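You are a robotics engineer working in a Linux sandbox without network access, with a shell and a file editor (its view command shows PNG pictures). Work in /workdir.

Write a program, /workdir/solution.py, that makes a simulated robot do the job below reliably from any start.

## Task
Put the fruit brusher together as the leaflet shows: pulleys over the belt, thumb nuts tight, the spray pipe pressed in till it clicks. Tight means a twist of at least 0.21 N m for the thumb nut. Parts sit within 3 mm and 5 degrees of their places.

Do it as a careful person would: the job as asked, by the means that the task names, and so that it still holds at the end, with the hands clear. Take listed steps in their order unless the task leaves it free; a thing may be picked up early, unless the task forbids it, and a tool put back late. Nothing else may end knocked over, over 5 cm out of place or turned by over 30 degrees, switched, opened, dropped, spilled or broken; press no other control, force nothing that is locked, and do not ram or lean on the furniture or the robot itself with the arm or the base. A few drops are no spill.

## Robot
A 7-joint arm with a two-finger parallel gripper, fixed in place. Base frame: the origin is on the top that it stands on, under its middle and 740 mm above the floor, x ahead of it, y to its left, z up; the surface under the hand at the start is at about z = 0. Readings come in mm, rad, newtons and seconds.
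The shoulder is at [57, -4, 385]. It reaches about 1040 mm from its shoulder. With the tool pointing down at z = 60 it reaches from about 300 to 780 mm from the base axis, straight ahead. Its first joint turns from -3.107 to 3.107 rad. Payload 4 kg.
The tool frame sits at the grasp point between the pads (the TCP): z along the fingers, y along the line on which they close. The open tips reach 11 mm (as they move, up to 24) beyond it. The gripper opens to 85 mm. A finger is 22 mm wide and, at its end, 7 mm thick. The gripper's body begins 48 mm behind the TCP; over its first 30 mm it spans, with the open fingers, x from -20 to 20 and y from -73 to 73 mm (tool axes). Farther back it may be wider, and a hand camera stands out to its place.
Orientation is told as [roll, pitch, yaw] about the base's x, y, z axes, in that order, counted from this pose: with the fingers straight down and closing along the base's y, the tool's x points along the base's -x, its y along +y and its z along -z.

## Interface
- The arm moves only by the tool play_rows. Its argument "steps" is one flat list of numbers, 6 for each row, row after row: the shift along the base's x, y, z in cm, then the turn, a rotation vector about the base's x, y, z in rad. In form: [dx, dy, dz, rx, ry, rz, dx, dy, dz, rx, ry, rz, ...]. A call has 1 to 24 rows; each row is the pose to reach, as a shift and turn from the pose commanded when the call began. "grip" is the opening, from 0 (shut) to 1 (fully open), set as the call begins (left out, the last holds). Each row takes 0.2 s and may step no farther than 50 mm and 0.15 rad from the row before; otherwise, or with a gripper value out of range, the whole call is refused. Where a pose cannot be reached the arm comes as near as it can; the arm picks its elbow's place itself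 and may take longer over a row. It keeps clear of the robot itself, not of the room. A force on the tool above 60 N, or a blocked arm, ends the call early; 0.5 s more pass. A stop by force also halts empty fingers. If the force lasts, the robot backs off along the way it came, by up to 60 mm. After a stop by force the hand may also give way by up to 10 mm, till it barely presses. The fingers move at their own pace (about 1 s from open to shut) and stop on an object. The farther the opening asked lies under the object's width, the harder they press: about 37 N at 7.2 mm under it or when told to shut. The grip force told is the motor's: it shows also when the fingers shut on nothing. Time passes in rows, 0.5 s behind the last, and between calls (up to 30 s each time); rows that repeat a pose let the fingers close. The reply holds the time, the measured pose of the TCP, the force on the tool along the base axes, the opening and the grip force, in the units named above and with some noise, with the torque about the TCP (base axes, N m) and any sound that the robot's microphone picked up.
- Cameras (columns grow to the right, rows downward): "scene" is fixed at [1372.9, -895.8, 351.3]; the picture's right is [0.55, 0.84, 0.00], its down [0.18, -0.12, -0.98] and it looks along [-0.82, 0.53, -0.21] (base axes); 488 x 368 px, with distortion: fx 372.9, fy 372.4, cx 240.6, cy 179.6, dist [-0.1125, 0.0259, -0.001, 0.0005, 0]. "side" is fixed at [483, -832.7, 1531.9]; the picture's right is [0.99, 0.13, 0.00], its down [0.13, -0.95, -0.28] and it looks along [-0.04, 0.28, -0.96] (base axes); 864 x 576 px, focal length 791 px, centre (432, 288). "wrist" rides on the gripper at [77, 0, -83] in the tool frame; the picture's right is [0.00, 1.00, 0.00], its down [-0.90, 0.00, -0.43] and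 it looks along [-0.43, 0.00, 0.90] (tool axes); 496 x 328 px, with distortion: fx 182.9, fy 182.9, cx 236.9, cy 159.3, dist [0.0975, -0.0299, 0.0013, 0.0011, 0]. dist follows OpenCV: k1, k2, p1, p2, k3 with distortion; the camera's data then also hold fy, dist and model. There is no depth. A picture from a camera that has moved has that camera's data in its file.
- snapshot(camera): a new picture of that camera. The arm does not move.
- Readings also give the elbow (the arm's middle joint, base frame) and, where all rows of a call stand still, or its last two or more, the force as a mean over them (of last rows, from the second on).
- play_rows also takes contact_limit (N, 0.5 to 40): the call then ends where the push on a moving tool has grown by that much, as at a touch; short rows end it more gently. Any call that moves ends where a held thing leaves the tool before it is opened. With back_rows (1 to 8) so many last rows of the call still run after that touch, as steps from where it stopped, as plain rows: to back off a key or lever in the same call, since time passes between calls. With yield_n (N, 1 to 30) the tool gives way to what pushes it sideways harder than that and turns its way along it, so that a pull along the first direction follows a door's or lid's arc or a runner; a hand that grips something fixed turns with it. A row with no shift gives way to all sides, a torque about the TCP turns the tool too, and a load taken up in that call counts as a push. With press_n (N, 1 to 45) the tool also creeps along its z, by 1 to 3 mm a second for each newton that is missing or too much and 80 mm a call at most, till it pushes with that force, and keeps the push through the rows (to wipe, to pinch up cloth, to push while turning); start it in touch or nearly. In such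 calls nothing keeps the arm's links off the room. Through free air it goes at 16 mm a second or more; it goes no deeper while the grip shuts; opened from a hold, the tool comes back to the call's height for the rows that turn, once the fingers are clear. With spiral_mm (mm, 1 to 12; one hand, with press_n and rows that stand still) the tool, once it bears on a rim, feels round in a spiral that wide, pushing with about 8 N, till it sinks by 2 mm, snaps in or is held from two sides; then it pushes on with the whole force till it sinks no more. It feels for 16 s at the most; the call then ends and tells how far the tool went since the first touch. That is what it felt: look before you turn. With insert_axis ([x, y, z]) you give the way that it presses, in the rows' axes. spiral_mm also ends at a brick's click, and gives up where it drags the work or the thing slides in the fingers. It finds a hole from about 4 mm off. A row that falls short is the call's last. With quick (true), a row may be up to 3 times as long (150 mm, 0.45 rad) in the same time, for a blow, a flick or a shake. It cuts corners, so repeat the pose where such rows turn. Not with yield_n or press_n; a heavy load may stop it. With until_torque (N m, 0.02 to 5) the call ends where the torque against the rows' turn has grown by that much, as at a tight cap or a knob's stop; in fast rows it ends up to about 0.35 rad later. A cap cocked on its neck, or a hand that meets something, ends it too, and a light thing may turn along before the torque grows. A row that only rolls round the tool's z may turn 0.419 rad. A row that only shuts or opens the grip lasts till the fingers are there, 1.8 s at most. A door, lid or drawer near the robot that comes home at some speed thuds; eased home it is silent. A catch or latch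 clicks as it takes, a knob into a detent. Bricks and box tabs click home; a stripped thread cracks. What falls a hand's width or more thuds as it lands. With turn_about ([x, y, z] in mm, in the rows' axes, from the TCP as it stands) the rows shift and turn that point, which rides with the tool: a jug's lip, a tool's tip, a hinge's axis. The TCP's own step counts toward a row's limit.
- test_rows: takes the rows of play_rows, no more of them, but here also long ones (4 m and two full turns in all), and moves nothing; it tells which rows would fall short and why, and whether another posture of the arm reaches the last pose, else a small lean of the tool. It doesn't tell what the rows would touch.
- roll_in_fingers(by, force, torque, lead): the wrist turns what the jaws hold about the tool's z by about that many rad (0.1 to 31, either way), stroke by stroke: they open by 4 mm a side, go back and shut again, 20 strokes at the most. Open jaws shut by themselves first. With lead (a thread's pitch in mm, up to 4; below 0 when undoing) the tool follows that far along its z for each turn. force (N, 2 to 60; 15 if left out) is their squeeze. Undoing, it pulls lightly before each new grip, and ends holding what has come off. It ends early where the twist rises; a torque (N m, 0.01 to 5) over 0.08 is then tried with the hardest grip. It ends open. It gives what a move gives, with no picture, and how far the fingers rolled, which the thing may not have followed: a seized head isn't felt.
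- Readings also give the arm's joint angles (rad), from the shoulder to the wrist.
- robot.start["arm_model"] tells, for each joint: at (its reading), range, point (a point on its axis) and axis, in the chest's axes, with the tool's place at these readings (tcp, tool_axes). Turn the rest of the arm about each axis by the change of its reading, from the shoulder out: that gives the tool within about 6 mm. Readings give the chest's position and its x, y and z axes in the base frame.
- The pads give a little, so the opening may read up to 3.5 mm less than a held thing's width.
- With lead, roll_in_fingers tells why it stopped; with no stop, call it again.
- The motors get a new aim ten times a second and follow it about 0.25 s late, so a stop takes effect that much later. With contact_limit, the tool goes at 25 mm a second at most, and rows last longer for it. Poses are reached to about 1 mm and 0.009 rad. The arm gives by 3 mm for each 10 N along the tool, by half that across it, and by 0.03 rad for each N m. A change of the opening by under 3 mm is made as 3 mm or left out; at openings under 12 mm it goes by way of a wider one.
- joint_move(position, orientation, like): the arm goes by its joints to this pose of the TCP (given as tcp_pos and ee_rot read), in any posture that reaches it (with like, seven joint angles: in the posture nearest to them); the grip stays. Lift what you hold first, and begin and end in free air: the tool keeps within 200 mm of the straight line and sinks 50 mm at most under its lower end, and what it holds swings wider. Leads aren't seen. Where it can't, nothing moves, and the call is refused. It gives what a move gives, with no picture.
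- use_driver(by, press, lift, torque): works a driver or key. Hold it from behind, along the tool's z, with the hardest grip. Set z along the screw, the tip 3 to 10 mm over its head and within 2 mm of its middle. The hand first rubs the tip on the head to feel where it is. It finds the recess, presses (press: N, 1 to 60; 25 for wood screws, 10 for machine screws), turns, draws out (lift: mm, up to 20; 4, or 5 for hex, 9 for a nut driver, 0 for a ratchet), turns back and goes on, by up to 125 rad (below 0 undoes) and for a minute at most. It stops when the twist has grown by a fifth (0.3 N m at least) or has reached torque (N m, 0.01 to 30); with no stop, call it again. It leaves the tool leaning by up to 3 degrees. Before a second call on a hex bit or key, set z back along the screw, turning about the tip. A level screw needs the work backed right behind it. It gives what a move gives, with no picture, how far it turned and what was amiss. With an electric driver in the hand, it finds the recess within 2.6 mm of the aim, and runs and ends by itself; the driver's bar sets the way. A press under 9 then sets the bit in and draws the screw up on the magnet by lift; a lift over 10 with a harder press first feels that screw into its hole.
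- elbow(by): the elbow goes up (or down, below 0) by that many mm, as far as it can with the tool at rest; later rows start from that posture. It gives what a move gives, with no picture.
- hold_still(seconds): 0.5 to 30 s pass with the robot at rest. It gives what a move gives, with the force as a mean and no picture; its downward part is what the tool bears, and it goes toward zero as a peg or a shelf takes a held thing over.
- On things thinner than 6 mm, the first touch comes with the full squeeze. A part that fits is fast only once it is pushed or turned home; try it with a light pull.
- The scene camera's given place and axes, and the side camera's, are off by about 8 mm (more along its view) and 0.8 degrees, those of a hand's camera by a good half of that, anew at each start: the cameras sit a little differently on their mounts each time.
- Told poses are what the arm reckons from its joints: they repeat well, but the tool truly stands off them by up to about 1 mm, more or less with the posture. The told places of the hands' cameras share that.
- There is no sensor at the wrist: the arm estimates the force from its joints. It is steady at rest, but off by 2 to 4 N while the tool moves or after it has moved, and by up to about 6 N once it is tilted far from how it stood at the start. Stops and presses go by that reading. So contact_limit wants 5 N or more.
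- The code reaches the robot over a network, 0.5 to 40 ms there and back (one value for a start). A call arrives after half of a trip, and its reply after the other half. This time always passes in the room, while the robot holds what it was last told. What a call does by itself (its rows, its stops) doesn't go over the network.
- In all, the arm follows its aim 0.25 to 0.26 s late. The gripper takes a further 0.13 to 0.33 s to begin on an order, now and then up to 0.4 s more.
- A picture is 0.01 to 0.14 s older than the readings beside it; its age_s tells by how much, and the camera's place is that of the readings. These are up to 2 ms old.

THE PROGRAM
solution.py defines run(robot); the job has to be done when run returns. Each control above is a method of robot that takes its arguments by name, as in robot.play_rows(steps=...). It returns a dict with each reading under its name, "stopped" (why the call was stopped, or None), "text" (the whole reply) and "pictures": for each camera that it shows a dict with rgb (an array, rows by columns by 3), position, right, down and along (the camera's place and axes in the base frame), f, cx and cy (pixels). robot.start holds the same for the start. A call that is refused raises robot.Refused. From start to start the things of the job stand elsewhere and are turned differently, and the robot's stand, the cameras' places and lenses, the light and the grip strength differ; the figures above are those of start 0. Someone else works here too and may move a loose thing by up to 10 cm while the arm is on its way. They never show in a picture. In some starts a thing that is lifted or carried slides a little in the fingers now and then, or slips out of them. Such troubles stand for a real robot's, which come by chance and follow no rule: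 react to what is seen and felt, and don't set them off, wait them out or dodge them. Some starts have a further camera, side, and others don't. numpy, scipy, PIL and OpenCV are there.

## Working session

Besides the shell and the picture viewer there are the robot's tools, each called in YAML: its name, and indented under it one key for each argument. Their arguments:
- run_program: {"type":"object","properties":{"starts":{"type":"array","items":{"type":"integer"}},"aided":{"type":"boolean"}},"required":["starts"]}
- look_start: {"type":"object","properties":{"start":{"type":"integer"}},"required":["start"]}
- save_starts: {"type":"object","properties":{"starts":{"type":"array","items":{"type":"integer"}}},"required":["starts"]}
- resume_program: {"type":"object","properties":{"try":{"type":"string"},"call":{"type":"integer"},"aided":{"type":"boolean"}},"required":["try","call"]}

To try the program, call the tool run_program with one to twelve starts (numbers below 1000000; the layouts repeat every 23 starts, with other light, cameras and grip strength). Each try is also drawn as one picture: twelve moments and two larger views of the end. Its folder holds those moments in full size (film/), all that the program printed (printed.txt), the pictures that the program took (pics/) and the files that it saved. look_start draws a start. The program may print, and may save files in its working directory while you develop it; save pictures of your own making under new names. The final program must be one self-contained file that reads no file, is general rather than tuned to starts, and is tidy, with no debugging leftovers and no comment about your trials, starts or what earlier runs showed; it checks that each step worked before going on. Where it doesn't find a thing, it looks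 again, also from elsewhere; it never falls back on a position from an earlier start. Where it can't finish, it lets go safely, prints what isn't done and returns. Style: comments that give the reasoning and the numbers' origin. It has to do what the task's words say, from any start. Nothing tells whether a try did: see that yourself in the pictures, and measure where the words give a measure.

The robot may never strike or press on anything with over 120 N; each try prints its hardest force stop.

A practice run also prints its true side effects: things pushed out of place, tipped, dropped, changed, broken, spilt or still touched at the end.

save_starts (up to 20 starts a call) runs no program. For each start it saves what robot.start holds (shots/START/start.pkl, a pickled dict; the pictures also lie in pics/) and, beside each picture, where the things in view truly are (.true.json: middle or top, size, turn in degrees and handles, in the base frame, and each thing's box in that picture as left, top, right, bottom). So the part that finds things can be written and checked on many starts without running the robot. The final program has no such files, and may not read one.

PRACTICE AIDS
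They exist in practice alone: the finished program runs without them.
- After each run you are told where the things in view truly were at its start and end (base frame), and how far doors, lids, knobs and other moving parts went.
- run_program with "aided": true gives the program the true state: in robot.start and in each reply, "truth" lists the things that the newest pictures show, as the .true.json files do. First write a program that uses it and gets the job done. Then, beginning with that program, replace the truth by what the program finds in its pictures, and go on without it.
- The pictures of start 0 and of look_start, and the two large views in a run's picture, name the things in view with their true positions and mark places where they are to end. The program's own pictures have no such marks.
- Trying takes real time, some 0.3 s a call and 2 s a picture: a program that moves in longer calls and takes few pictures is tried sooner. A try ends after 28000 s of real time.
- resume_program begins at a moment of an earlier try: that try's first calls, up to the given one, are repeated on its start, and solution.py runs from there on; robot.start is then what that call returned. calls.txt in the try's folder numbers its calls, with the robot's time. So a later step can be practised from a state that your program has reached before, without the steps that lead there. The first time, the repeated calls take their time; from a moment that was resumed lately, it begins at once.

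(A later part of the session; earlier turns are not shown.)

```bash
cd /workdir; cat src/d_shapes.py; cat src/g_workshop.py
```

```text
# ---------------------------------------------------------------------------- the parts

def line(a, b, count):
    """Edge samples (place and direction) on a straight edge."""
    a, b = np.array(a, float), np.array(b, float)
    t = (np.arange(count)[:, None] + 1) / (count + 1)
    return np.c_[a + t * (b - a), np.tile(unit(b - a), (count, 1))]


def ring(centre, radius, count, first=X, second=Y):
    angle = np.arange(count)[:, None] * 2 * math.pi / count
    return np.c_[centre + radius * (np.cos(angle) * first + np.sin(angle) * second),
                 np.cos(angle) * second - np.sin(angle) * first]


def flanks(a, b, radius, count, eye):
    """Edge samples on the two lines along which the eye sees a cylinder's outline."""
    a, b = np.array(a, float), np.array(b, float)
    along = unit(b - a)
    toward = eye - a - along * ((eye - a) @ along)
    cosine = min(radius / max(np.linalg.norm(toward), 1e-6), 1.0)
    toward = unit(toward + 1e-9)
    sideways = np.cross(along, toward) * math.sqrt(1 - cosine ** 2)
    offsets = [radius * (cosine * toward + side * sideways) for side in (-1, 1)]
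    return np.concatenate([line(a + offset, b + offset, count) for offset in offsets])


def mirrored(edges, signs=((1, 1, 1), (-1, 1, 1), (1, -1, 1), (-1, -1, 1))):
    """The edges of one quarter, repeated in the other three."""
    return [edge * np.tile(sign, 2) for edge in edges for sign in signs]


class Shape:
    """What a thing looks like and what room it takes, in its own frame.

    For a loose part, `patch` is the length and width of the spot of colour that it makes from
    above, and `rests` are the poses it can lie in, the usual one first, with that spot's
    middle over the origin.  `middle` is the point of the part that makes the spot, and
    `painted` the solids that have its colour, if not all do.
    `fine` edges are too small to count from more than 210 away.
    """

    def __init__(self, name, solids, sharp, cylinders=(), fine=(), room=None, colour="pale",
                 painted=None, patch=None, middle=(0, 0, 0), rests=()):
        self.name, self.colour, self.cylinders, self.fine = name, colour, cylinders, fine
        self.solids, self.painted = solids, painted or solids
        self.opaque = Solids(solids)
        self.room = solids if room is None else room  # a plainer hull, for clearance
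        self.sharp = np.concatenate(sharp)
        self.patch, self.middle = patch, np.array(middle, float)
        self.rests = [pose(Z * height, rot(np.multiply(tilt, DEG))) @ pose(-self.middle)
                      for height, tilt in rests]

    def points(self):
        return skin(self.room, 7)

    def size(self):
        return np.linalg.norm(self.points - self.middle, axis=1).max()

    def core(self):
        """Points well inside the part, where nothing else can be."""
        return self.middle + 0.8 * (self.points - self.middle)

    def edges(self, eye):
        near = [edge for edge in self.fine if np.linalg.norm(edge[0, :3] - eye) < 210]
        return np.concatenate([self.sharp] + near + [flanks(*c, eye) for c in self.cylinders])


# The frame's origin is on the table between its two studs; y points to the belt, and the
# sockets for the pipe are at -x.
NOTCHES = (-87.0, -29.0, 29.0, 87.0)
PLATE_TOP, WALL_Y, WALL_TOP, NOTCH_FLOOR = 6.4, 85.0, 75.0, 45.0
STUD_TOP, SOCKET_X, SOCKET_TOP = 105.3, -134.0, 79.5
BELT = box((-110, 110), (102, 117), (0, 50.5))


def frame_shape():
    solids, sharp, cylinders = [box((-149, 124), (-102, 121), (0, 6.4)), BELT], [], []
    ends = [-122] + [x + side * 10.5 for x in NOTCHES for side in (-1, 1)] + [122]
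    for y in (-WALL_Y, WALL_Y):
        faces = (y - 5, y + 5)
        solids.append(box((-122, 122), faces, (0, NOTCH_FLOOR)))
        for a, b in zip(ends[::2], ends[1::2]):  # the five teeth, with 1.9 mm chamfers
            solids.append(box((a, b), faces, (NOTCH_FLOOR - 1, WALL_TOP)))
            for face in faces:
                sharp.append(line((a + 2, face, WALL_TOP), (b - 2, face, WALL_TOP), 6))
                sharp += [line((x, face, NOTCH_FLOOR), (x, face, WALL_TOP - 3), 4) for x in (a, b)]
            for x in (a + 1.9 * (a > -122), b - 1.9 * (b < 122)):
                sharp.append(line((x, faces[0], WALL_TOP), (x, faces[1], WALL_TOP), 2))
        for x in NOTCHES:
            for side in (-1, 1):
                sharp.append(line((x - 10.5, y + 5 * side, NOTCH_FLOOR),
                                  (x + 10.5, y + 5 * side, NOTCH_FLOOR), 4))
        for face in faces:
            sharp.append(line((-122, face, 6.4), (122, face, 6.4), 16))
            sharp.append(line((122, face, 6.4), (122, face, NOTCH_FLOOR), 5))
        socket = (SOCKET_X, y, 10), (SOCKET_X, y, SOCKET_TOP)
        solids += [rod(*socket, 11), rod((0, y, WALL_TOP), (0, y, STUD_TOP), 4)]
        solids += [rod((x, y, WALL_TOP), (x, y, 86.3), 3) for x in (-58, 58)]
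        sharp += [ring(socket[1], 11, 16), ring(socket[1], 8.3, 12), ring((0, y, STUD_TOP), 3, 8)]
        sharp += [ring((x, math.copysign(60, y), 7.4), 4.2, 6) for x in (-135.2, 110)]  # screws
        cylinders += [(*socket, 11, 6), ((0, y, 92), (0, y, STUD_TOP - 2), 4, 4)]
    for (x0, x1), (y0, y1), z, count in (((-149.2, 124.2), (-102.1, 121.2), 6.4, 18),
                                         ((-110, 110), (102, 117), 50.5, 3)):
        sharp += [line((x0, y, z), (x1, y, z), 20) for y in (y0, y1)]
        sharp += [line((x, y0, z), (x, y1, z), count) for x in (x0, x1)]
    return Shape("frame", solids, sharp, cylinders, colour="green")


def block_shape():
    """28 x 19 x 30 from its foot: grooves for the wall in its ends, a slot for the axle on top."""
    solids = [box((-10, 10), (-9.5, 9.5), (0, 16))]
    for sx in (-1, 1):
        solids.append(box((4.5 * sx, 10 * sx), (-9.5, 9.5), (0, 30)))
        solids += [box((9 * sx, 14 * sx), (5.5 * sy, 9.5 * sy), (0, 30)) for sy in (-1, 1)]
    quarter = [line((14, 9.5, 0), (14, 9.5, 30), 7), line((14, 5.5, 0), (14, 5.5, 30), 5),
               line((4.5, 9.5, 16), (4.5, 9.5, 29), 4), line((0, 9.5, 16), (4.5, 9.5, 16), 1),
               line((5.9, 0, 30), (5.9, 9.5, 30), 3), line((5, 9.5, 30), (14, 9.5, 30), 4),
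               line((0, 9.5, 0), (14, 9.5, 0), 4)]
    for z in (0, 30):
        quarter += [line((14, 5.5, z), (14, 9.5, z), 1), line((10, 5.5, z), (14, 5.5, z), 1),
                    line((10, 0, z), (10, 5.5, z), 2)]
    return Shape("bearing block", solids, mirrored(quarter),
                 room=[box((-14, 14), (-9.5, 9.5), (0, 30))], patch=(22, 22), middle=(0, 0, 15),
                 rests=[(15, 0 * X), (9.5, 90 * X), (14, 90 * Y)])


# The rack's share of one roller: a floor, and two rails with notches for the axle.
RACK_AXLE = 32.6
RACK = [box((-50, 50), (-94, 94), (-RACK_AXLE, -26))]
RACK += [box((-50, 50), (side * 76, side * 94), (-RACK_AXLE, 6)) for side in (-1, 1)]


def roller_shape(name, colour):
    """From the middle of its body, with y along the axle toward the pulley."""
    parts = [(-67.3, 67.3, 26), (-73.7, 73.7, 8), (-95.7, 102, 4), (102, 116, 13)]
    solids = [rod(Y * a, Y * b, radius) for a, b, radius in parts]
    sharp = [ring(Y * y, radius, count, X, Z) for y, radius, count in
             ((-67.3, 25, 28), (67.3, 25, 28), (-95.7, 4, 8), (102, 13, 16), (116, 13, 16))]
    cylinders = [(Y * -65, Y * 65, 26, 20), (Y * -96, Y * -75, 4, 6), (Y * 75, Y * 102, 4, 6),
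                 (Y * 102, Y * 116, 13, 4)]
    # The black hubs and the axle's tip tell the place along the axle, as no ring of a brush does.
    fine = [ring(Y * y, radius, 20, X, Z) for y, radius in
            ((-95.7, 4), (-73.7, 4), (73.7, 4), (-67.4, 12.3), (67.4, 12.3))]
    return Shape(name, solids, sharp, cylinders, fine, colour=colour, painted=solids[:1],
                 patch=(135, 50), rests=[(RACK_AXLE, -90 * Z), (26, -90 * Z)])


def bar_shape():
    """220 x 20 x 16 from its foot, with holes for the stud and the two pins."""
    quarter = [line((110, 10, 0), (110, 10, 16), 2)]
    sharp = []
    for z in (0, 16):
        quarter += [line((0, 10, z), (110, 10, z), 14), line((110, 0, z), (110, 10, z), 3)]
        sharp += [ring((x, 0, z), radius, 10) for x, radius in ((-58, 3.9), (0, 4.7), (58, 3.9))]
    return Shape("clamp bar", [box((-110, 110), (-10, 10), (0, 16))], sharp + mirrored(quarter),
                 patch=(220, 20), middle=(0, 0, 8), rests=[(8, 0 * X), (10, 90 * X)])


def nut_shape():
    """An eight-sided knob, 29.7 across its flats (these face x and y), on a round collar."""
    corners = [16.1 * rot(Z * (k + 0.5) * 45 * DEG) @ X for k in range(9)]
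    sharp = [ring((0, 0, 23), 3.9, 10), ring((0, 0, 0), 3.9, 10), ring((0, 0, 0), 8, 14)]
    for a, b in zip(corners, corners[1:]):
        sharp += [line(a + z * Z, b + z * Z, 4) for z in (9, 23)] + [line(a + 9 * Z, a + 23 * Z, 2)]
    collar = (0, 0, 0), (0, 0, 9.5), 8
    slabs = [moved(turn(Z, k * 45 * DEG), [box((-14.85, 14.85), (-6.15, 6.15), (9, 23))])[0]
             for k in range(4)]
    # On its side it lies on a flat of the knob, or tipped onto the collar's rim.
    rests = [(15, 0 * X), (8, 180 * X), (14.85, 90 * X), (15.45, 53 * X)]
    return Shape("thumb nut", slabs + [rod(*collar)], sharp, [(*collar, 3)],
                 room=[rod((0, 0, 9), (0, 0, 23), 15.5), rod(*collar)], colour="red",
                 patch=(26, 26), middle=(0, 0, 15), rests=rests)


PIPE_LEG = 96.0      # from the crossbar's axis down to the legs' ends
PIPE_STORED = 100.0  # the crossbar's height while the legs are in the stand
PIPE_STAND = [box((-23, 23), (-108, 108), (-PIPE_STORED, 23 - PIPE_STORED))]


def pipe_shape():
    """From the middle of its crossbar, which runs along y; legs and nozzles point down."""
    cylinders, solids = [((0, -66, 0), (0, 66, 0), 6, 24)], [rod((0, -85, 0), (0, 85, 0), 6)]
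    for side in (-1, 1):
        leg = (0, side * WALL_Y, -18), (0, side * WALL_Y, -PIPE_LEG + 14)
        cylinders.append((*leg, 6, 12))
        solids.append(rod((0, side * WALL_Y, -6), (0, side * WALL_Y, -PIPE_LEG), 6))
        for angle in np.arange(1, 5) * 18 * DEG:  # the bend, of radius 16.5
            at = np.array([0, side * (68.5 + 16.5 * math.cos(angle)), 16.5 * (math.sin(angle) - 1)])
            along = np.array([0, -side * math.sin(angle), math.cos(angle)])
            cylinders.append((at - along, at + along, 6, 1))
    nozzles = [((0, y, -7), (0, y, -16)) for y in (-45, 0, 45)]
    cylinders += [(*nozzle, 3.7, 2) for nozzle in nozzles]
    hiding = [rod((0, -70, 0), (0, 70, 0), 6)]
    hiding += [rod((0, y, -16), (0, y, -PIPE_LEG), 6) for y in (-WALL_Y, WALL_Y)]
    ends = [ring((0, y, 1 - PIPE_LEG), 5.8, 24) for y in (-WALL_Y, WALL_Y)]
    return Shape("spray pipe", hiding, [ring(end, 3, 4) for _, end in nozzles], cylinders, ends,
                 room=solids + [rod(*nozzle, 4) for nozzle in nozzles], patch=(160, 10),
                 rests=[(PIPE_STORED, 90 * Z), (6, 120 * unit([-1, 1, 1]))])  # stored; lying flat


LEAN = 60 * DEG


def on_leaflet(u, v):
    """A point of the leaflet's face, u to the right of its lower edge's middle and v up it."""
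    return np.array([u, v * math.cos(LEAN), 4.7 + v * math.sin(LEAN)])


def leaflet_shape():
    """A board of 420 x 300 that leans back on a prop.  It faces -y."""
    corners = [on_leaflet(u, v) for u, v in ((-210, 0), (210, 0), (210, 300), (-210, 300))]
    sharp = [line(a, b, 30) for a, b in zip(corners, corners[1:] + corners[:1])]
    board = moved(shift(0, 0, 4.7) @ turn(X, LEAN), [box((-210, 210), (0, 300), (-6, 0))])
    return Shape("leaflet", board, sharp, room=board + [box((-150, 150), (90, 230), (0, 140))])


FRAME, BLOCK, BAR, NUT = frame_shape(), block_shape(), bar_shape(), nut_shape()
BRUSH, SPONGE = roller_shape("brush roller", "blue"), roller_shape("sponge roller", "yellow")
PIPE, LEAFLET = pipe_shape(), leaflet_shape()


class Handling:
    """How a part is gripped and put in.

    jaws: axes of the part along which the fingers may close, with its width there.  A round
        part has no such axis: the fingers close across its length.
    other_jaws: the same for grips that will not do to put it in.
    sink: the fingers aim this far under its top (at a round part's axis), and reach on by one
        of `bites`.
    length, offsets: the part's long axis, and how far along it that point may lie.
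    rolls, pitches, skews (degrees): the hand may lean toward a finger (on round parts), lean
        along the jaws, and stand askew.
    twins: turns of the part that make no difference.
    ups: axes of the part that may point up when it lies on the table.
    entry: the way from the first possible touch down to the seat.
    drop: the height over the seat at which it is let go.
    steepest: the most that the hand should lean when it puts the part in.
    eye: how far off the part's middle the camera should be, along x and y, to see it well.
    holder: what the part is stored in, in the part's frame.
    """

    def __init__(self, jaws, sink, bites, twins, entry, other_jaws=(), ups=(), length=Y,
                 offsets=(0,), rolls=(0,), pitches=(0, 13, 26, 39, 50, 58, 64, 70), skews=(0,),
                 drop=0.0, steepest=180, eye=(0, 0), holder=()):
        self.jaws, self.other_jaws, self.ups = jaws, list(other_jaws), ups
        self.sink, self.bites, self.length, self.offsets = sink, bites, length, offsets
        self.rolls, self.pitches, self.skews = (
            sorted({sign * angle * DEG for angle in angles for sign in (1, -1)})
            for angles in (rolls, pitches, skews))
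        self.twins, self.entry, self.drop = twins, entry, drop
        self.steepest, self.eye, self.holder = steepest * DEG, np.array(eye), list(holder)

    def levelled(self, axes):
        """The nearest way for a part with these axes to lie on the table."""
        if not self.ups:
            length = axes @ self.length
            return arc(length, unit(length * [1, 1, 0])) @ axes
        return arc(axes @ max(self.ups, key=lambda up: (axes @ up)[2]), Z) @ axes


def turns(axis, count):
    return [turn(axis, k * 2 * math.pi / count) for k in range(count)]


FLATS = [twin[:3, 0] for twin in turns(Z, 8)]
ROLLING = Handling([(None, 52)], 26, (8, 4), turns(Y, 72), 14, offsets=(0, 25, -25),
                   rolls=range(0, 61, 10), pitches=(0, 15, 30), holder=RACK)
HANDLING = {
    BLOCK: Handling([(Y, 19)], 9, (9, 4, -1), turns(Z, 2), 30, other_jaws=[(X, 28), (Z, 30)],
                    ups=(Z, -Z, X, -X, Y, -Y), skews=(0, 12, 24, 36), steepest=27),
    BRUSH: ROLLING,
    SPONGE: ROLLING,
    # The rollers' ends leave room only for a shallow grip, so the bar falls the last 3 mm.
    BAR: Handling([(Y, 20)], 4, (4, 2), turns(Z, 2), 30.3, other_jaws=[(Z, 16)], ups=(Z, -Z, Y, -Y),
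                  length=X, offsets=(0, 30, -30, 60, -60), skews=(0, 12), drop=3, steepest=14),
    # The nut slides over the stud's tip and meets the thread 7 mm above the bar.
    NUT: Handling([(flat, 29.7) for flat in FLATS[:4]], 7, (7, 3), turns(Z, 8), 14.3,
                  other_jaws=[(Z, 23)], ups=[Z, -Z] + FLATS, skews=(0, 12), drop=7, steepest=1),
    # The fingers go between two nozzles.  From straight above, the crossbar would hide the legs.
    PIPE: Handling([(None, 12)], 6, (7.5, 3.5, 1), turns(Z, 2), PIPE_LEG - 74, ups=(Z, X, -X),
                   offsets=(23, -23), rolls=range(0, 61, 10), pitches=(0, 15, 30, 45),
                   eye=(35, 120), holder=PIPE_STAND),
}
COUNTS = {BRUSH: 2, SPONGE: 2, PIPE: 1, BAR: 2, NUT: 2, BLOCK: 8}  # large ones first
AXLES = [shift(x, 0, NOTCH_FLOOR + 20) for x in NOTCHES]  # with the pulleys over the belt
SEATS = {
    BLOCK: [shift(x, y, NOTCH_FLOOR) for y in (WALL_Y, -WALL_Y) for x in NOTCHES],
    BRUSH: AXLES,
    SPONGE: AXLES,
    BAR: [shift(0, y, WALL_TOP) for y in (WALL_Y, -WALL_Y)],
    NUT: [shift(0, y, WALL_TOP + 16) for y in (WALL_Y, -WALL_Y)],
    PIPE: [shift(SOCKET_X, 0, SOCKET_TOP + 74)],
}


class Thing:
    """One of the parts, and where it was last seen."""

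    def __init__(self, shape, place, perched=False):
        self.shape, self.place, self.handling = shape, place, HANDLING[shape]
        self.fitted = False
        self.perched = perched  # whether it has fallen onto other things
        self.moves = 0  # how often it has been set down on the table

    @property
    def middle(self):
        return apply(self.place, self.shape.middle)

    @property
    def stored(self):
        """Whether it lies as it does in its holder."""
        return (bool(self.handling.holder) and not self.perched
                and abs(self.place[2, 3] - self.shape.rests[0][2, 3]) < 3)

    def twin(self, place):
        """Of the poses that look like this one, the one nearest to the part's own."""
        return min((place @ twin for twin in self.handling.twins),
                   key=lambda twin: apart(twin, self.place)[1])

    def is_at(self, place, distance, angle):
        return within(self.twin(place), self.place, distance, angle)


# ------------------------------------------------------------------------- the workshop

# Where to look, in the frame's own frame: a ring of places about 250 apart, which is half of
# what one picture covers, so that each part shows in several.
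TABLE_AREA = (-640, 680), (-330, 330)
SURVEY = ((-200, 60), (-440, 60), (-440, -170), (-200, -190), (50, -190), (290, -170),
          (520, -150), (520, 90), (290, 110), (100, 150))


class Workshop:
    """Knows where everything is, and moves the camera to find out."""

    def __init__(self, robot):
        self.robot, self.arm = robot, Arm(robot)
        self.mount = np.eye(4)
        self.frame = self.leaflet = self.table = self.order = None
        self.things = []
        self.racked = []    # the poses of rollers in the rack; it stays when they are gone
        self.stand = None   # the pose of the pipe in its stand, likewise
        self.lost_at = {}   # for each shape, where such a part last went missing
        self.spins = itertools.cycle((0, 45, -45))  # so that each hunt looks from other sides

    @property
    def holders(self):
        solids = [solid for place in self.racked for solid in moved(place, RACK)]
        return solids + ([] if self.stand is None else moved(self.stand, PIPE_STAND))

    def parts(self, *without):
        return [solid for thing in self.things if thing not in without
                for solid in moved(thing.place, thing.shape.room)]

    def scenery(self, *without):
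        solids = STAND + self.parts(*without)
        for place, shape in ((self.frame, FRAME), (self.leaflet, LEAFLET)):
            if place is not None:
                solids += moved(place, shape.room)
        return solids

    def background(self, shape, *without):
        """What may hide a part of this shape.  A part's own holder overlaps it, so is left out."""
        return Solids(self.scenery(*without) + ([] if HANDLING[shape].holder else self.holders))

    def loose(self, *shapes):
        """The parts of these shapes that are still to be fitted, the nearest first."""
        loose = [thing for thing in self.things if thing.shape in shapes and not thing.fitted]
        return sorted(loose, key=lambda thing: np.linalg.norm(thing.middle[:2] - SHOULDER[:2]))

    def missing(self, shape):
        return COUNTS[shape] - sum(thing.shape is shape for thing in self.things)

    # Looking

    def look(self):
        picture = self.robot.snapshot(camera="wrist")["pictures"]["wrist"]
        return View(picture, self.arm.tool, self.arm.width, self.mount)

    def travel(self, tools):
        """Take the empty hand to the first of these poses that it can get to, and can open at."""
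        floor = 280 if self.leaflet is None else 110  # the leaflet is 265 high, the pipe 106
        obstacles, load = Solids(self.scenery() + self.holders + TABLE), Load(self.arm.width)
        for tool in tools:
            points = apply(tool, np.r_[load.all, hand_points(OPEN)])
            if obstacles.clearance(points) < ROOM or points[:, 2].min() < floor:
                continue
            way = route(self.arm.kinematics, self.arm.aim, self.arm.joints, tool, load, obstacles,
                        floor)
            if way:
                with contextlib.suppress(Setback):
                    self.arm.follow(way[0])
                    return True
        return False

    def look_at(self, target, distance, **wishes):
        """A list with a view of the target; it is empty if the camera cannot get there."""
        if not self.travel(viewpoints(target, distance, **wishes)):
            return []
        if self.arm.width < OPEN - 5:
            self.arm.grip(OPEN)  # open fingers hide the least
        return [self.look()]

    def tour(self, distance, twist=0.0):
        return [view for x, y in SURVEY
                for view in self.look_at(apply(self.frame, (x, y, 0)), distance, twist=twist)]

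    def rest(self):
        """Take the hand up clear of everything, and set the arm at ease there."""
        arm = self.arm
        bearing = polar(pose(self.frame[:3, 3], DOWN))[0]
        places = [from_polar([bearing, radius, 390, 0, 0, 0]) for radius in (480, 560, 400)]
        with contextlib.suppress(Setback):
            if not self.travel(places):
                arm.feel(straight(arm.aim, raised(backed(arm.aim, 50), 50), 5), 15)
                if not self.travel(places):
                    return
            arm.ease_posture()

    def survey(self):
        """Find the frame, the leaflet, the table and the parts, and read the leaflet."""
        arm = self.arm
        arm.go(raised(arm.aim, max(0, 390 - arm.aim[2, 3])))
        if arm.joints[1] < 0 or abs(arm.joints[2]) > 1.3:
            with contextlib.suppress(Setback):
                arm.ease_posture()
        views = self.find_fixtures() + self.tour(320)
        fixed = Solids(STAND + moved(self.frame, FRAME.solids))
        self.leaflet, _ = fit(views, LEAFLET, search(views, LEAFLET, [self.leaflet], 20, fixed),
                              LEANING, fixed, (4, 3, 2))
        self.table = find_table(views, self.frame, Solids(self.scenery()))
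        self.order = read_leaflet(views, self.leaflet, fixed)
        for distance, twist in itertools.product((300, 230, 380), (0, 90)):
            if self.order is None:
                closer = self.look_at(apply(self.leaflet, on_leaflet(156, 60)), distance,
                                      twist=twist * DEG)
                self.order = read_leaflet(closer, self.leaflet, fixed)
        if self.order is None:
            raise GiveUp("the order of the rollers could not be read")
        self.take_stock(views)
        # A part that isn't known is also an obstacle that isn't known.
        if any(map(self.missing, COUNTS)):
            self.take_stock(views + self.tour(260, 90 * DEG))

    def find_fixtures(self):
        """Find the frame and the leaflet, and calibrate the camera.  Gives the views taken."""
        views = []
        for distance, bearing in itertools.product((470, 400), (0, -45, 45, -90, 90)):
            views += self.look_at(SHOULDER * X + 480 * rot(Z * bearing * DEG) @ X, distance)
            self.frame = find_frame(views[-3:])
            if self.frame is not None:
                break
        else:
            raise GiveUp("the frame was not found")
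        for x, y in itertools.product((0, -150, 150), (130, 0)):
            views += self.look_at(apply(self.frame, (x, y, 0)), 450)
            self.calibrate(views, 3)
            self.leaflet = find_leaflet(views[-3:], self.frame)
            if self.leaflet is not None:
                break
        else:
            raise GiveUp("the leaflet was not found")
        # Views from well apart in turn and lean tell the mount's errors from the frame's.
        for spin in (0, 40, -40):
            for twist, outward, sideways in ((0, 35, 0), (130, 0, 15), (0, -10, 0), (-130, 0, -15)):
                views += self.look_at(apply(self.frame, (0, 0, 40)), 250, twist=(twist + spin) * DEG,
                                      outward=outward * DEG, sideways=sideways * DEG)
            if self.calibrate(views, 5) > SURE:
                break
        return views

    def calibrate(self, views, passes):
        """Mend the mount and the frame's pose, by some 7 mm a pass.  Gives how well they fit."""
        near = best_views(views, apply(self.frame, (0, 0, 40)), 7)
        for _ in range(passes if near else 0):
            self.frame = fit_mount(near, FRAME, self.frame)
        return agreement(near, FRAME, self.frame)

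    def take_stock(self, views, area=TABLE_AREA):
        """Add the missing parts that these views show.  What is unsure gets a closer look."""
        for shape in filter(self.missing, COUNTS):
            for place, share in find_parts(views, shape, self.frame, self.table, area,
                                           self.background(shape), self.missing(shape)):
                room = self.background(shape).clearance(apply(place, shape.core))
                if not self.missing(shape) or room < 0:
                    continue
                thing = Thing(shape, place)
                self.things.append(thing)
                if share > SURE and place[2, 2] > 0.9:
                    self.mind_holder(thing)
                    continue
                closer = self.look_at(thing.middle, 240) + best_views(views, thing.middle, 1)
                if not closer or not self.relocate(thing, closer, 20):
                    self.things.remove(thing)

    def mind_holder(self, thing):
        """A stored part tells where its holder is."""
        if thing.stored and thing.shape is PIPE:
            self.stand = thing.place
        elif thing.stored:
            self.racked = [place for place in self.racked if apart(place, thing.place)[0] > 60]
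            self.racked.append(thing.place)

    def relocate(self, thing, views, span):
        """Bring a loose part's pose up to date, if the views show it near where it was."""
        shape, others = thing.shape, self.background(thing.shape, thing)
        if thing.perched:
            place = search(views, shape, [thing.place], span, others)
            place, share = fit(views, shape, place, (2, 2, 2, 0.05, 0.05, 0.05), others)
        else:
            along = thing.place[:3, :3] @ shape.rests[0][0, :3]
            spot = on_ground(self.frame, upright(*thing.middle, math.atan2(along[1], along[0])))
            # From above, one view may take the pipe's crossbar for the same at another height.
            rests = shape.rests
            if shape is PIPE and len(views) == 1:
                rests = rests[:1] if thing.stored else rests[1:]
            place, share = locate(views, shape, spot, span, others, rests)
        note("relocate", thing, place, share, views)
        if share < LIKELY:
            return False
        thing.place = thing.twin(out_of_table(shape, place))
        self.mind_holder(thing)
        return True

    def add_perched(self, shape, near, views):
        """Add a missing part that these views show on or in other things near this place."""
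        known = Solids(self.scenery() + self.holders + TABLE)
        alike = self.parts(*(thing for thing in self.things if thing.shape.colour != shape.colour))
        alike += STAND + moved(self.leaflet, LEAFLET.solids) + moved(self.frame, [BELT])
        vacant = [self.frame @ seat for seat in SEATS[shape] if all(
            apart(self.frame @ seat, thing.place)[0] > 12 for thing in self.things)]
        place, share = find_seated(views, shape, vacant, known)
        if share < SURE:
            place, share = settle(views, shape, colour_poses(views, shape, near, alike), known)
        note("perched", shape, place, share, views, near, self)
        thing = Thing(shape, place, perched=True)
        # With the part out of sight, the best fit may be one of its kind that is known already.
        if share < POSSIBLE or any(np.linalg.norm(other.middle - thing.middle) < 12
                                   for other in self.things):
            return
        self.things.append(thing)
        if share < SURE:
            closer = [view for side in (-1, 1) for view in self.look_at(
                thing.middle, 210, twist=side * 50 * DEG, sideways=side * 15 * DEG)]
            thing.place, share = settle(closer + views[:1], shape, [place], known)
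            note("perched", shape, thing.place, share, closer + views[:1], near, self)
            if share < LIKELY:
                self.things.remove(thing)

    def hunt(self, shape):
        """Look for the missing parts of a shape: where one was lost, then all over the table."""
        near, views = self.lost_at.get(shape), []
        spin = next(self.spins) if self.missing(shape) else 0
        for twist, outward, sideways in ((0, 5, 0), (100, 20, 10), (-100, -5, -15)):
            if near is not None and self.missing(shape):
                views += self.look_at(np.r_[near[:2], 40], 280, twist=(twist + spin) * DEG,
                                      outward=outward * DEG, sideways=sideways * DEG)
                x, y, _ = apply(inverse(self.frame), near)
                if len(views) > 1:
                    self.take_stock(views, ((x - 300, x + 300), (y - 300, y + 300)))
        if len(views) > 1 and self.missing(shape):
            self.add_perched(shape, near, views)
        for distance, twist in ((320, 0), (260, 90)):
            if self.missing(shape):
                self.take_stock(self.tour(distance, (twist + spin) * DEG))

    def forget(self, thing):
        self.things.remove(thing)
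        self.lost_at[thing.shape] = thing.middle


def note(*args):
    pass
```

```bash
cd /workdir; cat src/c_camera.py src/e_finding.py
```

```text
# -------------------------------------------------------------------------- the camera

CAMERA = np.array([77.0, 0.0, -83.0])  # its place in the tool's frame
# The middle of the part of the picture that the fingers leave free, as a ray in tool axes.
SIGHT = np.array([-math.sin(12 * DEG), 0.0, math.cos(12 * DEG)])


class View:
    """One picture of the hand camera.  `mount` corrects the camera's told pose."""

    def __init__(self, picture, tool, opening, mount):
        self.rgb = np.asarray(picture["rgb"], np.float32)
        axes = np.column_stack([picture["right"], picture["down"], picture["along"]])
        self.told = pose(picture["position"], orthonormal(axes))
        self.focal = np.array([picture["f"], picture.get("fy", picture["f"])])
        self.middle = np.array([picture["cx"], picture["cy"]])
        self.distortion = np.array(picture.get("dist", np.zeros(5)), float)
        self.tool, self.mount = tool, mount
        # What the hand and the border leave free, with 3 pixels to spare.
        mask = self.covered(moved(tool, finger_solids(opening) + body_solids(opening)[:4]))
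        mask[[0, -1]] = mask[:, [0, -1]] = 1
        self.free = cv2.dilate(mask, np.ones((7, 7), np.uint8)) == 0

    @property
    def camera(self):
        return self.told @ self.mount

    @property
    def eye(self):
        return self.camera[:3, 3]

    def pixels(self, local):
        """Where points in the camera's own axes show (OpenCV's model of the lens)."""
        depth = np.maximum(local[..., 2], 1e-3)
        x, y = local[..., 0] / depth, local[..., 1] / depth
        k1, k2, p1, p2, k3 = self.distortion
        square = np.minimum(x * x + y * y, 3.0)  # the model folds back beyond the corners
        gain = 1 + square * (k1 + square * (k2 + square * k3))
        return np.stack([x * gain + 2 * p1 * x * y + p2 * (square + 2 * x * x),
                         y * gain + p1 * (square + 2 * y * y) + 2 * p2 * x * y],
                        -1) * self.focal + self.middle

    def project(self, points):
        return self.pixels(apply(inverse(self.camera), points))

    def covered(self, solids):
        """A mask of the pixels that these solids cover."""
        mask = np.zeros(self.rgb.shape[:2], np.uint8)
        for solid in solids:
            local = apply(inverse(self.camera), skin([solid], 12))
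            local = local[local[:, 2] > 0.45 * np.hypot(local[:, 0], local[:, 1])]
            outline = cv2.convexHull(self.pixels(local).astype(np.float32))
            if outline is not None:
                cv2.fillConvexPoly(mask, outline.round().astype(np.int32), 1)
        return mask

    def lookup(self, image, pixels):
        """Nearest values of a picture-sized array; what lies outside gets the border's."""
        column = np.clip(pixels[..., 0] + 0.5, 0, image.shape[1] - 1).astype(int)
        row = np.clip(pixels[..., 1] + 0.5, 0, image.shape[0] - 1).astype(int)
        return image[row, column]

    def sees(self, points):
        return self.lookup(self.free, self.project(points))

    def gradients(self):
        """Products of the colour gradients (xx, xy, yy), which tell an edge's direction."""
        smooth = cv2.GaussianBlur(self.rgb, (0, 0), 0.7)
        gx, gy = (cv2.Sobel(smooth, cv2.CV_32F, *order, scale=1 / 8) for order in ((1, 0), (0, 1)))
        return np.stack([(gx * gx).sum(2), (gx * gy).sum(2), (gy * gy).sum(2)], -1)

    def edges(self, shape, place, others=None):
        """The shape's visible edge points: places, pixels and normals in the picture."""
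        eye = apply(inverse(place), self.eye)
        samples = shape.edges(eye)
        points = apply(place, samples[:, :3])
        keep = self.sees(points)
        keep[keep] = ~shape.opaque.hide(samples[keep, :3], eye)
        if others is not None:
            keep[keep] = ~others.hide(points[keep], self.eye)
        points, tangents = points[keep], samples[keep, 3:] @ place[:3, :3].T
        # An edge that points at the camera has no direction in the picture.
        keep = np.abs((unit(points - self.eye) * tangents).sum(1)) < 0.95
        points, tangents = points[keep], tangents[keep]
        pixels = self.project(points)
        normals = unit(self.project(points + 0.3 * tangents) - pixels)[:, ::-1] * [1, -1]
        return points, pixels, normals

    def find_edges(self, pixels, normals, reach):
        """How far along each normal the nearest clear edge lies, and how strong it is."""
        steps = np.arange(-reach - 1, reach + 1.01, 0.5)
        line = pixels[:, None] + steps[None, :, None] * normals[:, None]
        sideways = (normals[:, ::-1] * [1, -1])[:, None]
        profile = sum(cv2.remap(self.rgb, (line + k * sideways).astype(np.float32), None,
                                cv2.INTER_CUBIC) for k in (-1, 0, 1)) / 3
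        slope = np.linalg.norm(profile[:, 2:] - profile[:, :-2], axis=2)
        steps, inner = steps[2:-2], slope[:, 1:-1]
        merit = inner * (inner >= slope[:, :-2]) * (inner >= slope[:, 2:])
        merit *= np.exp(-(steps / reach) ** 2)
        best, rows = merit.argmax(1), np.arange(len(pixels))
        a, b, c = (slope[rows, best + k] for k in range(3))
        offset = steps[best] + 0.25 * (a - c) / np.minimum(a + c - 2 * b, -1e-6)
        return offset, b * (merit.max(1) > 0)


EDGE = 9.0  # grey levels per pixel: above the camera's grain and the wood's figure


class Match:
    """A shape's edges in one view, held against the picture."""

    def __init__(self, view, shape, place, others, reach):
        self.points, pixels, normals = view.edges(shape, place, others)
        self.count = len(pixels)
        offset, strength = (view.find_edges(pixels, normals, reach) if self.count
                            else (np.zeros(0), np.zeros(0)))
        clear = strength > EDGE
        self.points, pixels, normals = self.points[clear], pixels[clear], normals[clear]
        self.offset = offset[clear]
        self.hits = int((np.abs(self.offset) < 0.8).sum())
        self.merit = np.exp(-0.5 * (self.offset / 0.6) ** 2).sum()  # hits, counted smoothly
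        self.slope = np.stack([((view.project(self.points + 0.1 * axis) - pixels) * normals).sum(1)
                               for axis in (X, Y, Z)], 1) / 0.1

    def jacobian(self, frame):
        """Pixels along the normals per shift along and turn about the axes of `frame`."""
        moment = np.cross(self.points - frame[:3, 3], self.slope)
        return np.c_[self.slope @ frame[:3, :3], moment @ frame[:3, :3]]


def robust_step(jacobian, offset, sigma, so_far, reach):
    """Least squares that discounts stray edges, with a prior of `sigma` on the whole change.

    An edge counts as good to half a pixel, since neighbours on one line err alike.
    """
    step, prior = np.zeros(len(sigma)), 0.25 / np.square(sigma)
    for _ in range(6):
        weight = 1 / (1 + ((offset - jacobian @ step) / (reach / 5)) ** 2)
        step = np.linalg.solve(jacobian.T @ (jacobian * weight[:, None]) + np.diag(prior),
                               jacobian.T @ (weight * offset) - prior * so_far)
    return step


def nudge(change):
    return pose(change[:3], rot(change[3:6]))


def fit(views, shape, place, sigma, others=None, reaches=(3, 2, 1.5), about=None):
    """Move a shape till its edges lie on those in the views.

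    `sigma` tells how far it may shift along and turn about the axes of `about` (its own
    if left out).  Gives the pose and the share of the edge points that found an edge.
    """
    about = place if about is None else about
    local, change = inverse(about) @ place, np.zeros(6)
    for reach in reaches:
        matches = [Match(view, shape, place, others, reach) for view in views]
        jacobian = np.concatenate([m.jacobian(about) for m in matches])
        offset = np.concatenate([m.offset for m in matches])
        step = robust_step(jacobian, offset, sigma, change, reach)
        change += step
        about = about @ nudge(step)
        place = about @ local
    return place, agreement(views, shape, place, others)


def agreement(views, shape, place, others=None):
    """The share of visible edge points that lie on an edge; low, too, if few are visible."""
    matches = [Match(view, shape, place, others, 1.5) for view in views]
    return sum(m.hits for m in matches) / max(sum(m.count for m in matches), 25)


def search(views, shape, places, span, others=None, plane=(X, Y)):
    """The best of these poses by edge strength, each tried at shifts of up to `span` in a plane."""
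    pixel = min(np.linalg.norm(v.eye - places[0][:3, 3]) / v.focal[0] for v in views)
    ticks = np.linspace(-span, span, 2 * math.ceil(span / (1.3 * pixel)) + 1)
    shifts = np.array(list(itertools.product(ticks, ticks)))
    best, best_place = -1.0, places[0]
    for place in places:
        total, count = np.zeros(len(shifts)), 0
        for view in views:
            points, pixels, normals = view.edges(shape, place, others)
            slopes = np.array([view.project(points + axis) - pixels for axis in plane])
            xx, xy, yy = np.moveaxis(view.lookup(
                view.gradients, pixels + np.einsum("sa,anp->snp", shifts, slopes)), -1, 0)
            nx, ny = normals.T
            across = np.maximum(xx * nx * nx + 2 * xy * nx * ny + yy * ny * ny, 0)
            strength = np.sqrt(across) - 0.5 * np.sqrt(np.maximum(xx + yy - across, 0))
            total += (strength / (np.abs(strength) + 1.5 * EDGE)).sum(1)
            count += len(points)
        total /= max(count, 25)
        if total.max() > best:
            best, best_place = total.max(), pose(shifts[total.argmax()] @ plane) @ place
    return best_place


def fit_mount(views, shape, place):
    """Fit a fixed shape's pose and the camera's mount together.  Changes the mount in place.

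    The mount is told to about 5 mm and 0.5 degrees.  Each view may also be off by the 0.4 mm
    that the arm's own reckoning differs with its posture.
    """
    sigma = np.r_[10, 10, 0.25, 0.002, 0.002, 0.1, [5] * 3, [0.01] * 3, [0.4] * 3 * len(views)]
    change, mount = np.zeros(len(sigma)), views[0].mount
    # Each view starts from its own best shift, lest it take one face of a wall for the other.
    change[12:] = np.ravel([search([view], shape, [place], 18)[:3, 3] - place[:3, 3]
                            for view in views])
    for reach in (4, 4, 3, 3, 2, 1.5, 1.5):
        rows, offsets = [], []
        for i, view in enumerate(views):
            match = Match(view, shape, pose(change[12:].reshape(-1, 3)[i]) @ place, None, reach)
            own = np.zeros((len(match.offset), len(views), 3))
            own[:, i] = match.slope
            rows.append(np.c_[match.jacobian(place), -match.jacobian(view.camera),
                              own.reshape(len(own), 3 * len(views))])
            offsets.append(match.offset)
        step = robust_step(np.concatenate(rows), np.concatenate(offsets), sigma, change, reach)
        change += step
        place = place @ nudge(step)
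        mount[:] = mount @ nudge(step[6:])
    return place


# ----------------------------------------------------------------------- finding things

CELL = 2.5  # mm per cell of a top view: about one pixel from the survey's height


def ramp(value, low, high):
    return np.clip((value - low) / (high - low), 0, 1)


@functools.lru_cache(maxsize=64)
def colour_map(view, colour):
    """How much each pixel has of a colour, 0 to 1.  Ratios make it blind to brightness."""
    r, g, b = np.moveaxis(np.log(cv2.GaussianBlur(view.rgb, (0, 0), 0.6) + 8), -1, 0)
    green = ramp(g - r, 0.06, 0.2) * ramp(g - b, -0.1, 0.03)
    if colour == "green":
        return green
    if colour == "blue":
        return ramp(b - r, 0.3, 0.6) * ramp(b - g, 0.15, 0.35)
    if colour == "red":
        return ramp((r - g) - 1.3 * (g - b), 0.08, 0.3) * ramp(r - b, 0.1, 0.3)
    if colour == "yellow":
        return ramp((g - b) - 1.5 * (r - g), 0.15, 0.45) * ramp(r - b, 0.1, 0.25)
    # Pale is whatever is less orange than this picture's wood, which cancels a colour cast.
    wooden = view.free & (r - b > 0.27) & (r - g > 0.1) & (g - b > 0.1) & (r - b < 1) & (g > 3.9)
    if wooden.sum() < 500:
        return np.zeros_like(r)
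    warmth, light = np.median((r - b)[wooden]), np.median(g[wooden])
    if colour == "wood":
        return ramp(np.abs(warmth - (r - b)), 0.25, 0.15)
    return (ramp(warmth - (r - b), 0.1, 0.3) * ramp(g - light, -0.7, -0.35)
            * ramp(warmth - (r - b), 1.0, 0.8) * (1 - green))


def top_view(views, colour, origin, xs, ys, height, known=None):
    """A level slice through the room: in each cell, how far the views agree on the colour.

    A thing shows at its true place from every side only in a slice through it.  Views count
    by their sharpness, and not where `known` solids hide the cell.
    Gives the slice and the pose of its first cell.
    """
    corner = origin @ shift(xs[0], ys[0], height)
    size = round((xs[1] - xs[0]) / CELL), round((ys[1] - ys[0]) / CELL)
    columns, rows = np.meshgrid(np.arange(size[0]), np.arange(size[1]))
    cells = apply(corner, np.stack([columns, rows, 0 * rows], -1) * CELL)
    coarse = cells[1::4, 1::4]
    total, weights = np.zeros(rows.shape, np.float32), np.zeros(rows.shape, np.float32)
    for view in views:
        rays = coarse - view.eye
        weight = (300 / np.linalg.norm(rays, axis=-1)) ** 3 * view.sees(coarse)
        seen = weight > 0
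        if known is not None:
            weight[seen] *= ~known.hide(coarse[seen], view.eye)
        pixels = view.project(cells).astype(np.float32)
        weight = cv2.resize(weight.astype(np.float32), size) * view.lookup(view.free, pixels)
        total += weight * cv2.remap(colour_map(view, colour), pixels, None, cv2.INTER_LINEAR)
        weights += weight
    return total / (weights + 0.01), corner


def patches(image, corner, size, rim, least):
    """Poses of the patches of this length and width that stand out from their rim, best first."""
    height, width = image.shape
    inner = tuple(2 * round(s / CELL / 2) + 1 for s in size)
    outer = tuple(s + 2 * round(rim / CELL) for s in inner)
    share = inner[0] * inner[1] / (outer[0] * outer[1])
    side = math.ceil(math.hypot(height, width))
    best, best_yaw = np.zeros_like(image), np.zeros_like(image)
    # Turn in steps that move the patch's ends by a third of its width; a square needs none.
    count = 1 if size[0] == size[1] else max(12, math.ceil(math.pi * size[0] / size[1] * 1.5))
    for yaw in np.arange(count) * math.pi / count:
        warp = cv2.getRotationMatrix2D((width / 2, height / 2), yaw / DEG, 1)
        warp[:, 2] += (side - width) / 2, (side - height) / 2
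        turned = cv2.warpAffine(image, warp, (side, side))
        score = (cv2.blur(turned, inner) - cv2.blur(turned, outer)) / (1 - share)
        score = cv2.warpAffine(score, warp, (width, height), flags=cv2.WARP_INVERSE_MAP | 1)
        best_yaw[score > best] = yaw
        best = np.maximum(best, score)
    while best.max() > least:
        row, column = map(int, np.unravel_index(best.argmax(), best.shape))
        yaw = float(best_yaw[row, column])
        yield corner @ upright(column * CELL, row * CELL, 0, yaw)
        around = ((column, row), (inner[0] + min(inner) / 2, inner[1] + min(inner) / 2), yaw / DEG)
        cv2.fillConvexPoly(best, cv2.boxPoints(around).round().astype(np.int32), 0)


LEVEL = (5, 5, 0.3, 1e-4, 1e-4, 0.2)    # freedom of a thing that stands on the table
LEANING = (9, 9, 0.5, 0.01, 1e-3, 0.1)  # and of the leaflet, whose lean may differ a little


def best_views(views, point, count, others=None):
    """The nearest few views in which the point and its surroundings are in plain sight."""
    probes = point + 12 * np.array([X, -X, Y, -Y, 0 * Z])

    def plain(view):
        seen = view.sees(probes)
        if others is not None:
            seen &= ~others.hide(probes, view.eye)
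        return seen.sum() >= 4

    nearest = sorted(views, key=lambda view: np.linalg.norm(view.eye - point))
    return list(itertools.islice(filter(plain, nearest), count))


def find_frame(views):
    """The frame's pose, or None.  Its green gives a place, its edges must then bear it out."""
    image, corner = top_view(views, "green", np.eye(4), (-400, 1000), (-950, 950), 25)
    for patch in itertools.islice(patches(image, corner, (260, 200), 50, 0.3), 3):
        near = best_views(views, patch[:3, 3], 2)
        if not near:
            continue
        places = [patch @ upright(0, 0, -25, (quarter * 90 + k * 3) * DEG)
                  for quarter in range(4) for k in range(-4, 5)]
        place = search(near, FRAME, places, 40)
        place, share = fit(near, FRAME, place, (9, 9, 12, 0.01, 0.01, 0.1),
                           reaches=(5, 5, 4, 3, 3, 2, 1.5))
        # The frame is nearly alike from both ends; only the belt settles which is which.
        belt = apply(place, line((-100, 110, 50), (100, 110, 50), 20)[:, :3])
        red = max(view.lookup(colour_map(view, "red"), view.project(belt)).mean() for view in near)
        if share > 0.5 and red > 0.25:
            return upright(place[0, 3], place[1, 3], 0, yaw_of(place))
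    return None


def find_leaflet(views, frame):
    """The leaflet's pose, or None.  It stands somewhere behind the belt and faces the frame.

    Its lower edge and corners are a step from wood to pale, which no line of its print is.
    """
    pairs = [(on_leaflet(u, 10), (u, -12, 0)) for u in np.linspace(-200, 200, 12)]
    pairs += [(on_leaflet(side * 200, v), on_leaflet(side * 220, v))
              for side in (-1, 1) for v in range(6, 50, 8)]
    spots = apply(frame, list(itertools.product(range(-330, 270, 7), range(110, 370, 7), [0])))
    best, best_place = -math.inf, None
    for yaw in yaw_of(frame) + np.arange(-20, 21, 2) * DEG:
        points = spots[:, None, None] + apply(turn(Z, yaw), pairs)
        steps = np.zeros(len(spots))
        for view in views:
            pixels = view.project(points)
            pale = view.lookup(colour_map(view, "pale"), pixels)
            steps += ((pale[..., 0] - pale[..., 1]) * view.lookup(view.free, pixels).all(-1)).sum(1)
        if steps.max() > best:
            best, best_place = steps.max(), upright(*spots[steps.argmax()], yaw)
    known = Solids(moved(frame, FRAME.solids) + STAND)
    place = search(views, LEAFLET, [best_place @ turn(Z, k * DEG) for k in range(-3, 4)], 15, known)
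    place, share = fit(views, LEAFLET, place, LEANING, known, (5, 3, 2, 1.5))
    return place if share > 0.55 and best > 0.4 * len(pairs) * len(views) else None


def find_table(views, frame, known):
    """The table's outline: the hull of all stretches of wood larger than a sheet of paper."""
    wood, corner = top_view(views, "wood", frame, (-800, 800), (-450, 550), 0, known)
    wood = cv2.morphologyEx((wood > 0.6).astype(np.uint8), cv2.MORPH_OPEN, np.ones((9, 9)))
    _, labels = cv2.connectedComponents(wood)
    rows, columns = np.nonzero(wood * (np.bincount(labels.ravel())[labels] * CELL ** 2 > 200 ** 2))
    points = np.r_[apply(corner, CELL * np.c_[columns, rows, 0 * rows]), apply(frame, FRAME.points)]
    return cv2.convexHull(points[:, :2].astype(np.float32))


def inset(table, points):
    """How far inside the table's outline the outermost of these points is."""
    return min(cv2.pointPolygonTest(table, (float(x), float(y)), True) for x, y, _ in points)


def read_leaflet(views, leaflet, others):
    """The rollers in their order from the sockets on, or None if that is not plain to see.

    The last panel shows the brusher from above with the sockets on the left; the rollers are
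    four stripes 19 mm apart in it.
    """
    stripes = [apply(leaflet, [on_leaflet(127.5 + 19 * k + du, v) for du in (-3, 0, 3)
                               for v in range(48, 78, 6)]) for k in range(4)]
    for view in best_views(views, stripes[2][7], 3, others):
        if not view.sees(np.concatenate(stripes)).all():
            continue
        colours = [view.lookup(view.rgb, view.project(stripe)).mean(0) + 8 for stripe in stripes]
        warmth = np.array([math.log(r / b) for r, _, b in colours])
        if (warmth > 0.5).sum() == 2 and (warmth < 0.1).sum() == 2:
            return [SPONGE if w > 0.5 else BRUSH for w in warmth]
    return None


SURE, LIKELY, POSSIBLE = 0.72, 0.52, 0.4  # shares of a part's edge points that lie on edges


def locate(views, shape, spot, span, others, rests):
    """The pose of a loose part that lies near this spot in one of these rests, and its share.

    A long part lies about along the spot's x axis, a small one may be turned any way.
    """
    turns = np.arange(0, 180, 12) if shape.patch[0] == shape.patch[1] else np.arange(-6, 7, 3)
    fits = []
    for rest in rests:
        for half in (0, 180):
            places = [spot @ turn(Z, (half + angle) * DEG) @ rest for angle in turns]
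            place = search(views, shape, places, span, others)
            place, share = fit(views, shape, place, LEVEL, others, (2.5, 2, 1.5),
                               about=place @ inverse(rest))
            # It takes a fall to lie otherwise than usual, so that has to fit clearly better.
            fits.append((share - 0.08 * (rest is not shape.rests[0]), place, share))
        merit, place, share = max(fits, key=lambda found: found[0])
        if merit > SURE:
            break
    if shape is BLOCK and place[2, 2] > 0.9 and not shows_slot(views, place):
        place = place @ shift(0, 0, 30) @ turn(X, math.pi)
    return place, share


def shows_slot(views, place):
    """A block's outline is the same upside down, but then its top has one even shade."""
    points = apply(place, [[(x, y, 30) for y in range(-4, 5, 2)] for x in range(-7, 8)])
    shades = [view.lookup(view.rgb, view.project(points)).mean((1, 2)) for view in views]
    return any(np.ptp(shade) > 0.05 * shade.max() for shade in shades)


def on_ground(frame, spot):
    """The spot, set on the table or, if it is over that, on the frame's plate."""
    x, y, _ = apply(inverse(frame), spot[:3, 3])
    over_plate = -149 < x < 124 and -102 < y < 121
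    return upright(spot[0, 3], spot[1, 3], PLATE_TOP * over_plate, yaw_of(spot))


def find_parts(views, shape, frame, table, area, known, count):
    """What may be `count` parts of this shape in an area round the frame, and some more.

    Gives pairs of a pose and the share of edges that bear it out, the best first.
    """
    found = []
    # One slice, just under the parts' tops, serves all the rests that are about as high.
    heights = [max(0.8 * apply(rest, shape.points)[:, 2].max(), rest[2, 3]) for rest in shape.rests]
    groups = [shape.rests] if np.ptp(heights) < 15 else [[rest] for rest in shape.rests]
    for rests, height in zip(groups, heights):
        image, corner = top_view(views, shape.colour, frame, *area, height, known)
        # Taking away what is much wider than the part rids the slice of the floor.
        width = round((shape.patch[1] + 30) / CELL)
        image = cv2.morphologyEx(image, cv2.MORPH_TOPHAT, np.ones((width, width)))
        spots = (on_ground(frame, patch) for patch in patches(image, corner, shape.patch, 8, 0.15))
        spots = (spot for spot in spots if inset(table, [spot[:3, 3]]) > -10
                 and known.clearance(apply(spot, [(0, 0, 12)])) > 3)
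        for spot in itertools.islice(spots, 2 * count + 6):
            near = best_views(views, spot[:3, 3] + height * Z, 3, known)
            if near and sum(share > SURE for _, share in found) < count + 2:
                place, share = locate(near, shape, spot, 10, known, rests)
                # One view alone cannot tell a part from a like patch at another depth.
                found.append((place, share if len(near) > 1 else min(share, LIKELY + 0.01)))
    return sorted((pair for pair in found if pair[1] > POSSIBLE), key=lambda pair: -pair[1])


def colour_poses(views, shape, near, alike):
    """Poses at any height and tilt that cover the part's colour in every view, the best first.

    Of many poses drawn at random round the place `near`, the best climb by ever smaller steps.
    Where the hand shows, or known solids that are `alike` in colour, a pixel says little.
    """
    random = np.random.default_rng(0)
    points = random.choice(skin(shape.painted, 4), 80) - shape.middle
    maps = [np.where(view.free, colour_map(view, shape.colour) * (1 - 0.7 * view.covered(alike)),
                     0.3) for view in views]

    def cover(middles, axes, blur):
        placed = middles[:, None] + points @ axes.transpose(0, 2, 1)
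        return sum(view.lookup(cv2.GaussianBlur(image, (0, 0), blur), view.project(placed)).mean(1)
                   for view, image in zip(views, maps))

    middles = near * [1, 1, 0] + random.uniform((-160, -160, 5), (160, 160, 125), (30000, 3))
    axes = Rotation.from_quat(random.normal(size=(30000, 4))).as_matrix()
    best = np.argsort(-cover(middles, axes, 3))[:400]
    middles, axes = middles[best], axes[best]
    for step in np.geomspace(12, 0.6, 200):
        spin = Rotation.from_rotvec(random.normal(0, step / shape.size, middles.shape)).as_matrix()
        trial = middles + random.normal(0, step / 2, middles.shape), spin @ axes
        better = cover(*trial, 0.5 + step / 4) > cover(middles, axes, 0.5 + step / 4)
        middles[better], axes[better] = trial[0][better], trial[1][better]
    return [pose(middles[i], axes[i]) @ pose(-shape.middle)
            for i in np.argsort(-cover(middles, axes, 0.5))[:80]]


def settle(views, shape, places, known):
    """The best pose near these for a part that lies on other things, and its share.

    The best fits are jolted and turned over a few times, to get them out of near misses.
    """
    random = np.random.default_rng(0)

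    def judge(place):
        sigma = [6] * 3 + [6 / shape.size] * 3
        place, share = fit(views, shape, place, sigma, known, (4, 3, 2, 1.5))
        # It must lie on something, and not in it; the plain hulls may overlap by a few mm.
        room = known.clearance(apply(place, np.r_[shape.points, [shape.middle]]))
        return place, share - 0.03 * max(room - 3, -4 - room, 0)

    def jolt(place):
        over = turn(np.eye(3)[random.integers(3)], random.choice([0, 0, 90, -90, 180]) * DEG)
        change = nudge(random.normal(0, [3] * 3 + [3 / shape.size] * 3))
        return place @ pose(shape.middle) @ change @ over @ pose(-shape.middle)

    fits = list(map(judge, places))
    for _ in range(4):
        fits = sorted(fits, key=lambda pair: -pair[1])[:5]
        fits += [judge(jolt(place)) for place, _ in fits for _ in range(8)]
    place, share = max(fits, key=lambda pair: pair[1])
    return out_of_table(shape, place), share


def out_of_table(shape, place):
    """Depth is what a picture tells least well, and no part reaches into the table."""
    return raised(place, max(0, -apply(place, shape.points)[:, 2].min()))


def find_seated(views, shape, seats, known):
    """The best pose for a part that has fallen into one of these seats, and its share."""
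    places = [seat @ upright(0, 0, height, angle * DEG) for seat in seats for height in (0, 7)
              for angle in ((-15, 0, 15) if shape is NUT else (0,))]
    return max((fit(views, shape, place, (1, 1, 4, 0.05, 0.05, 0.1), known) for place in places),
               key=lambda pair: pair[1], default=(None, 0))
```

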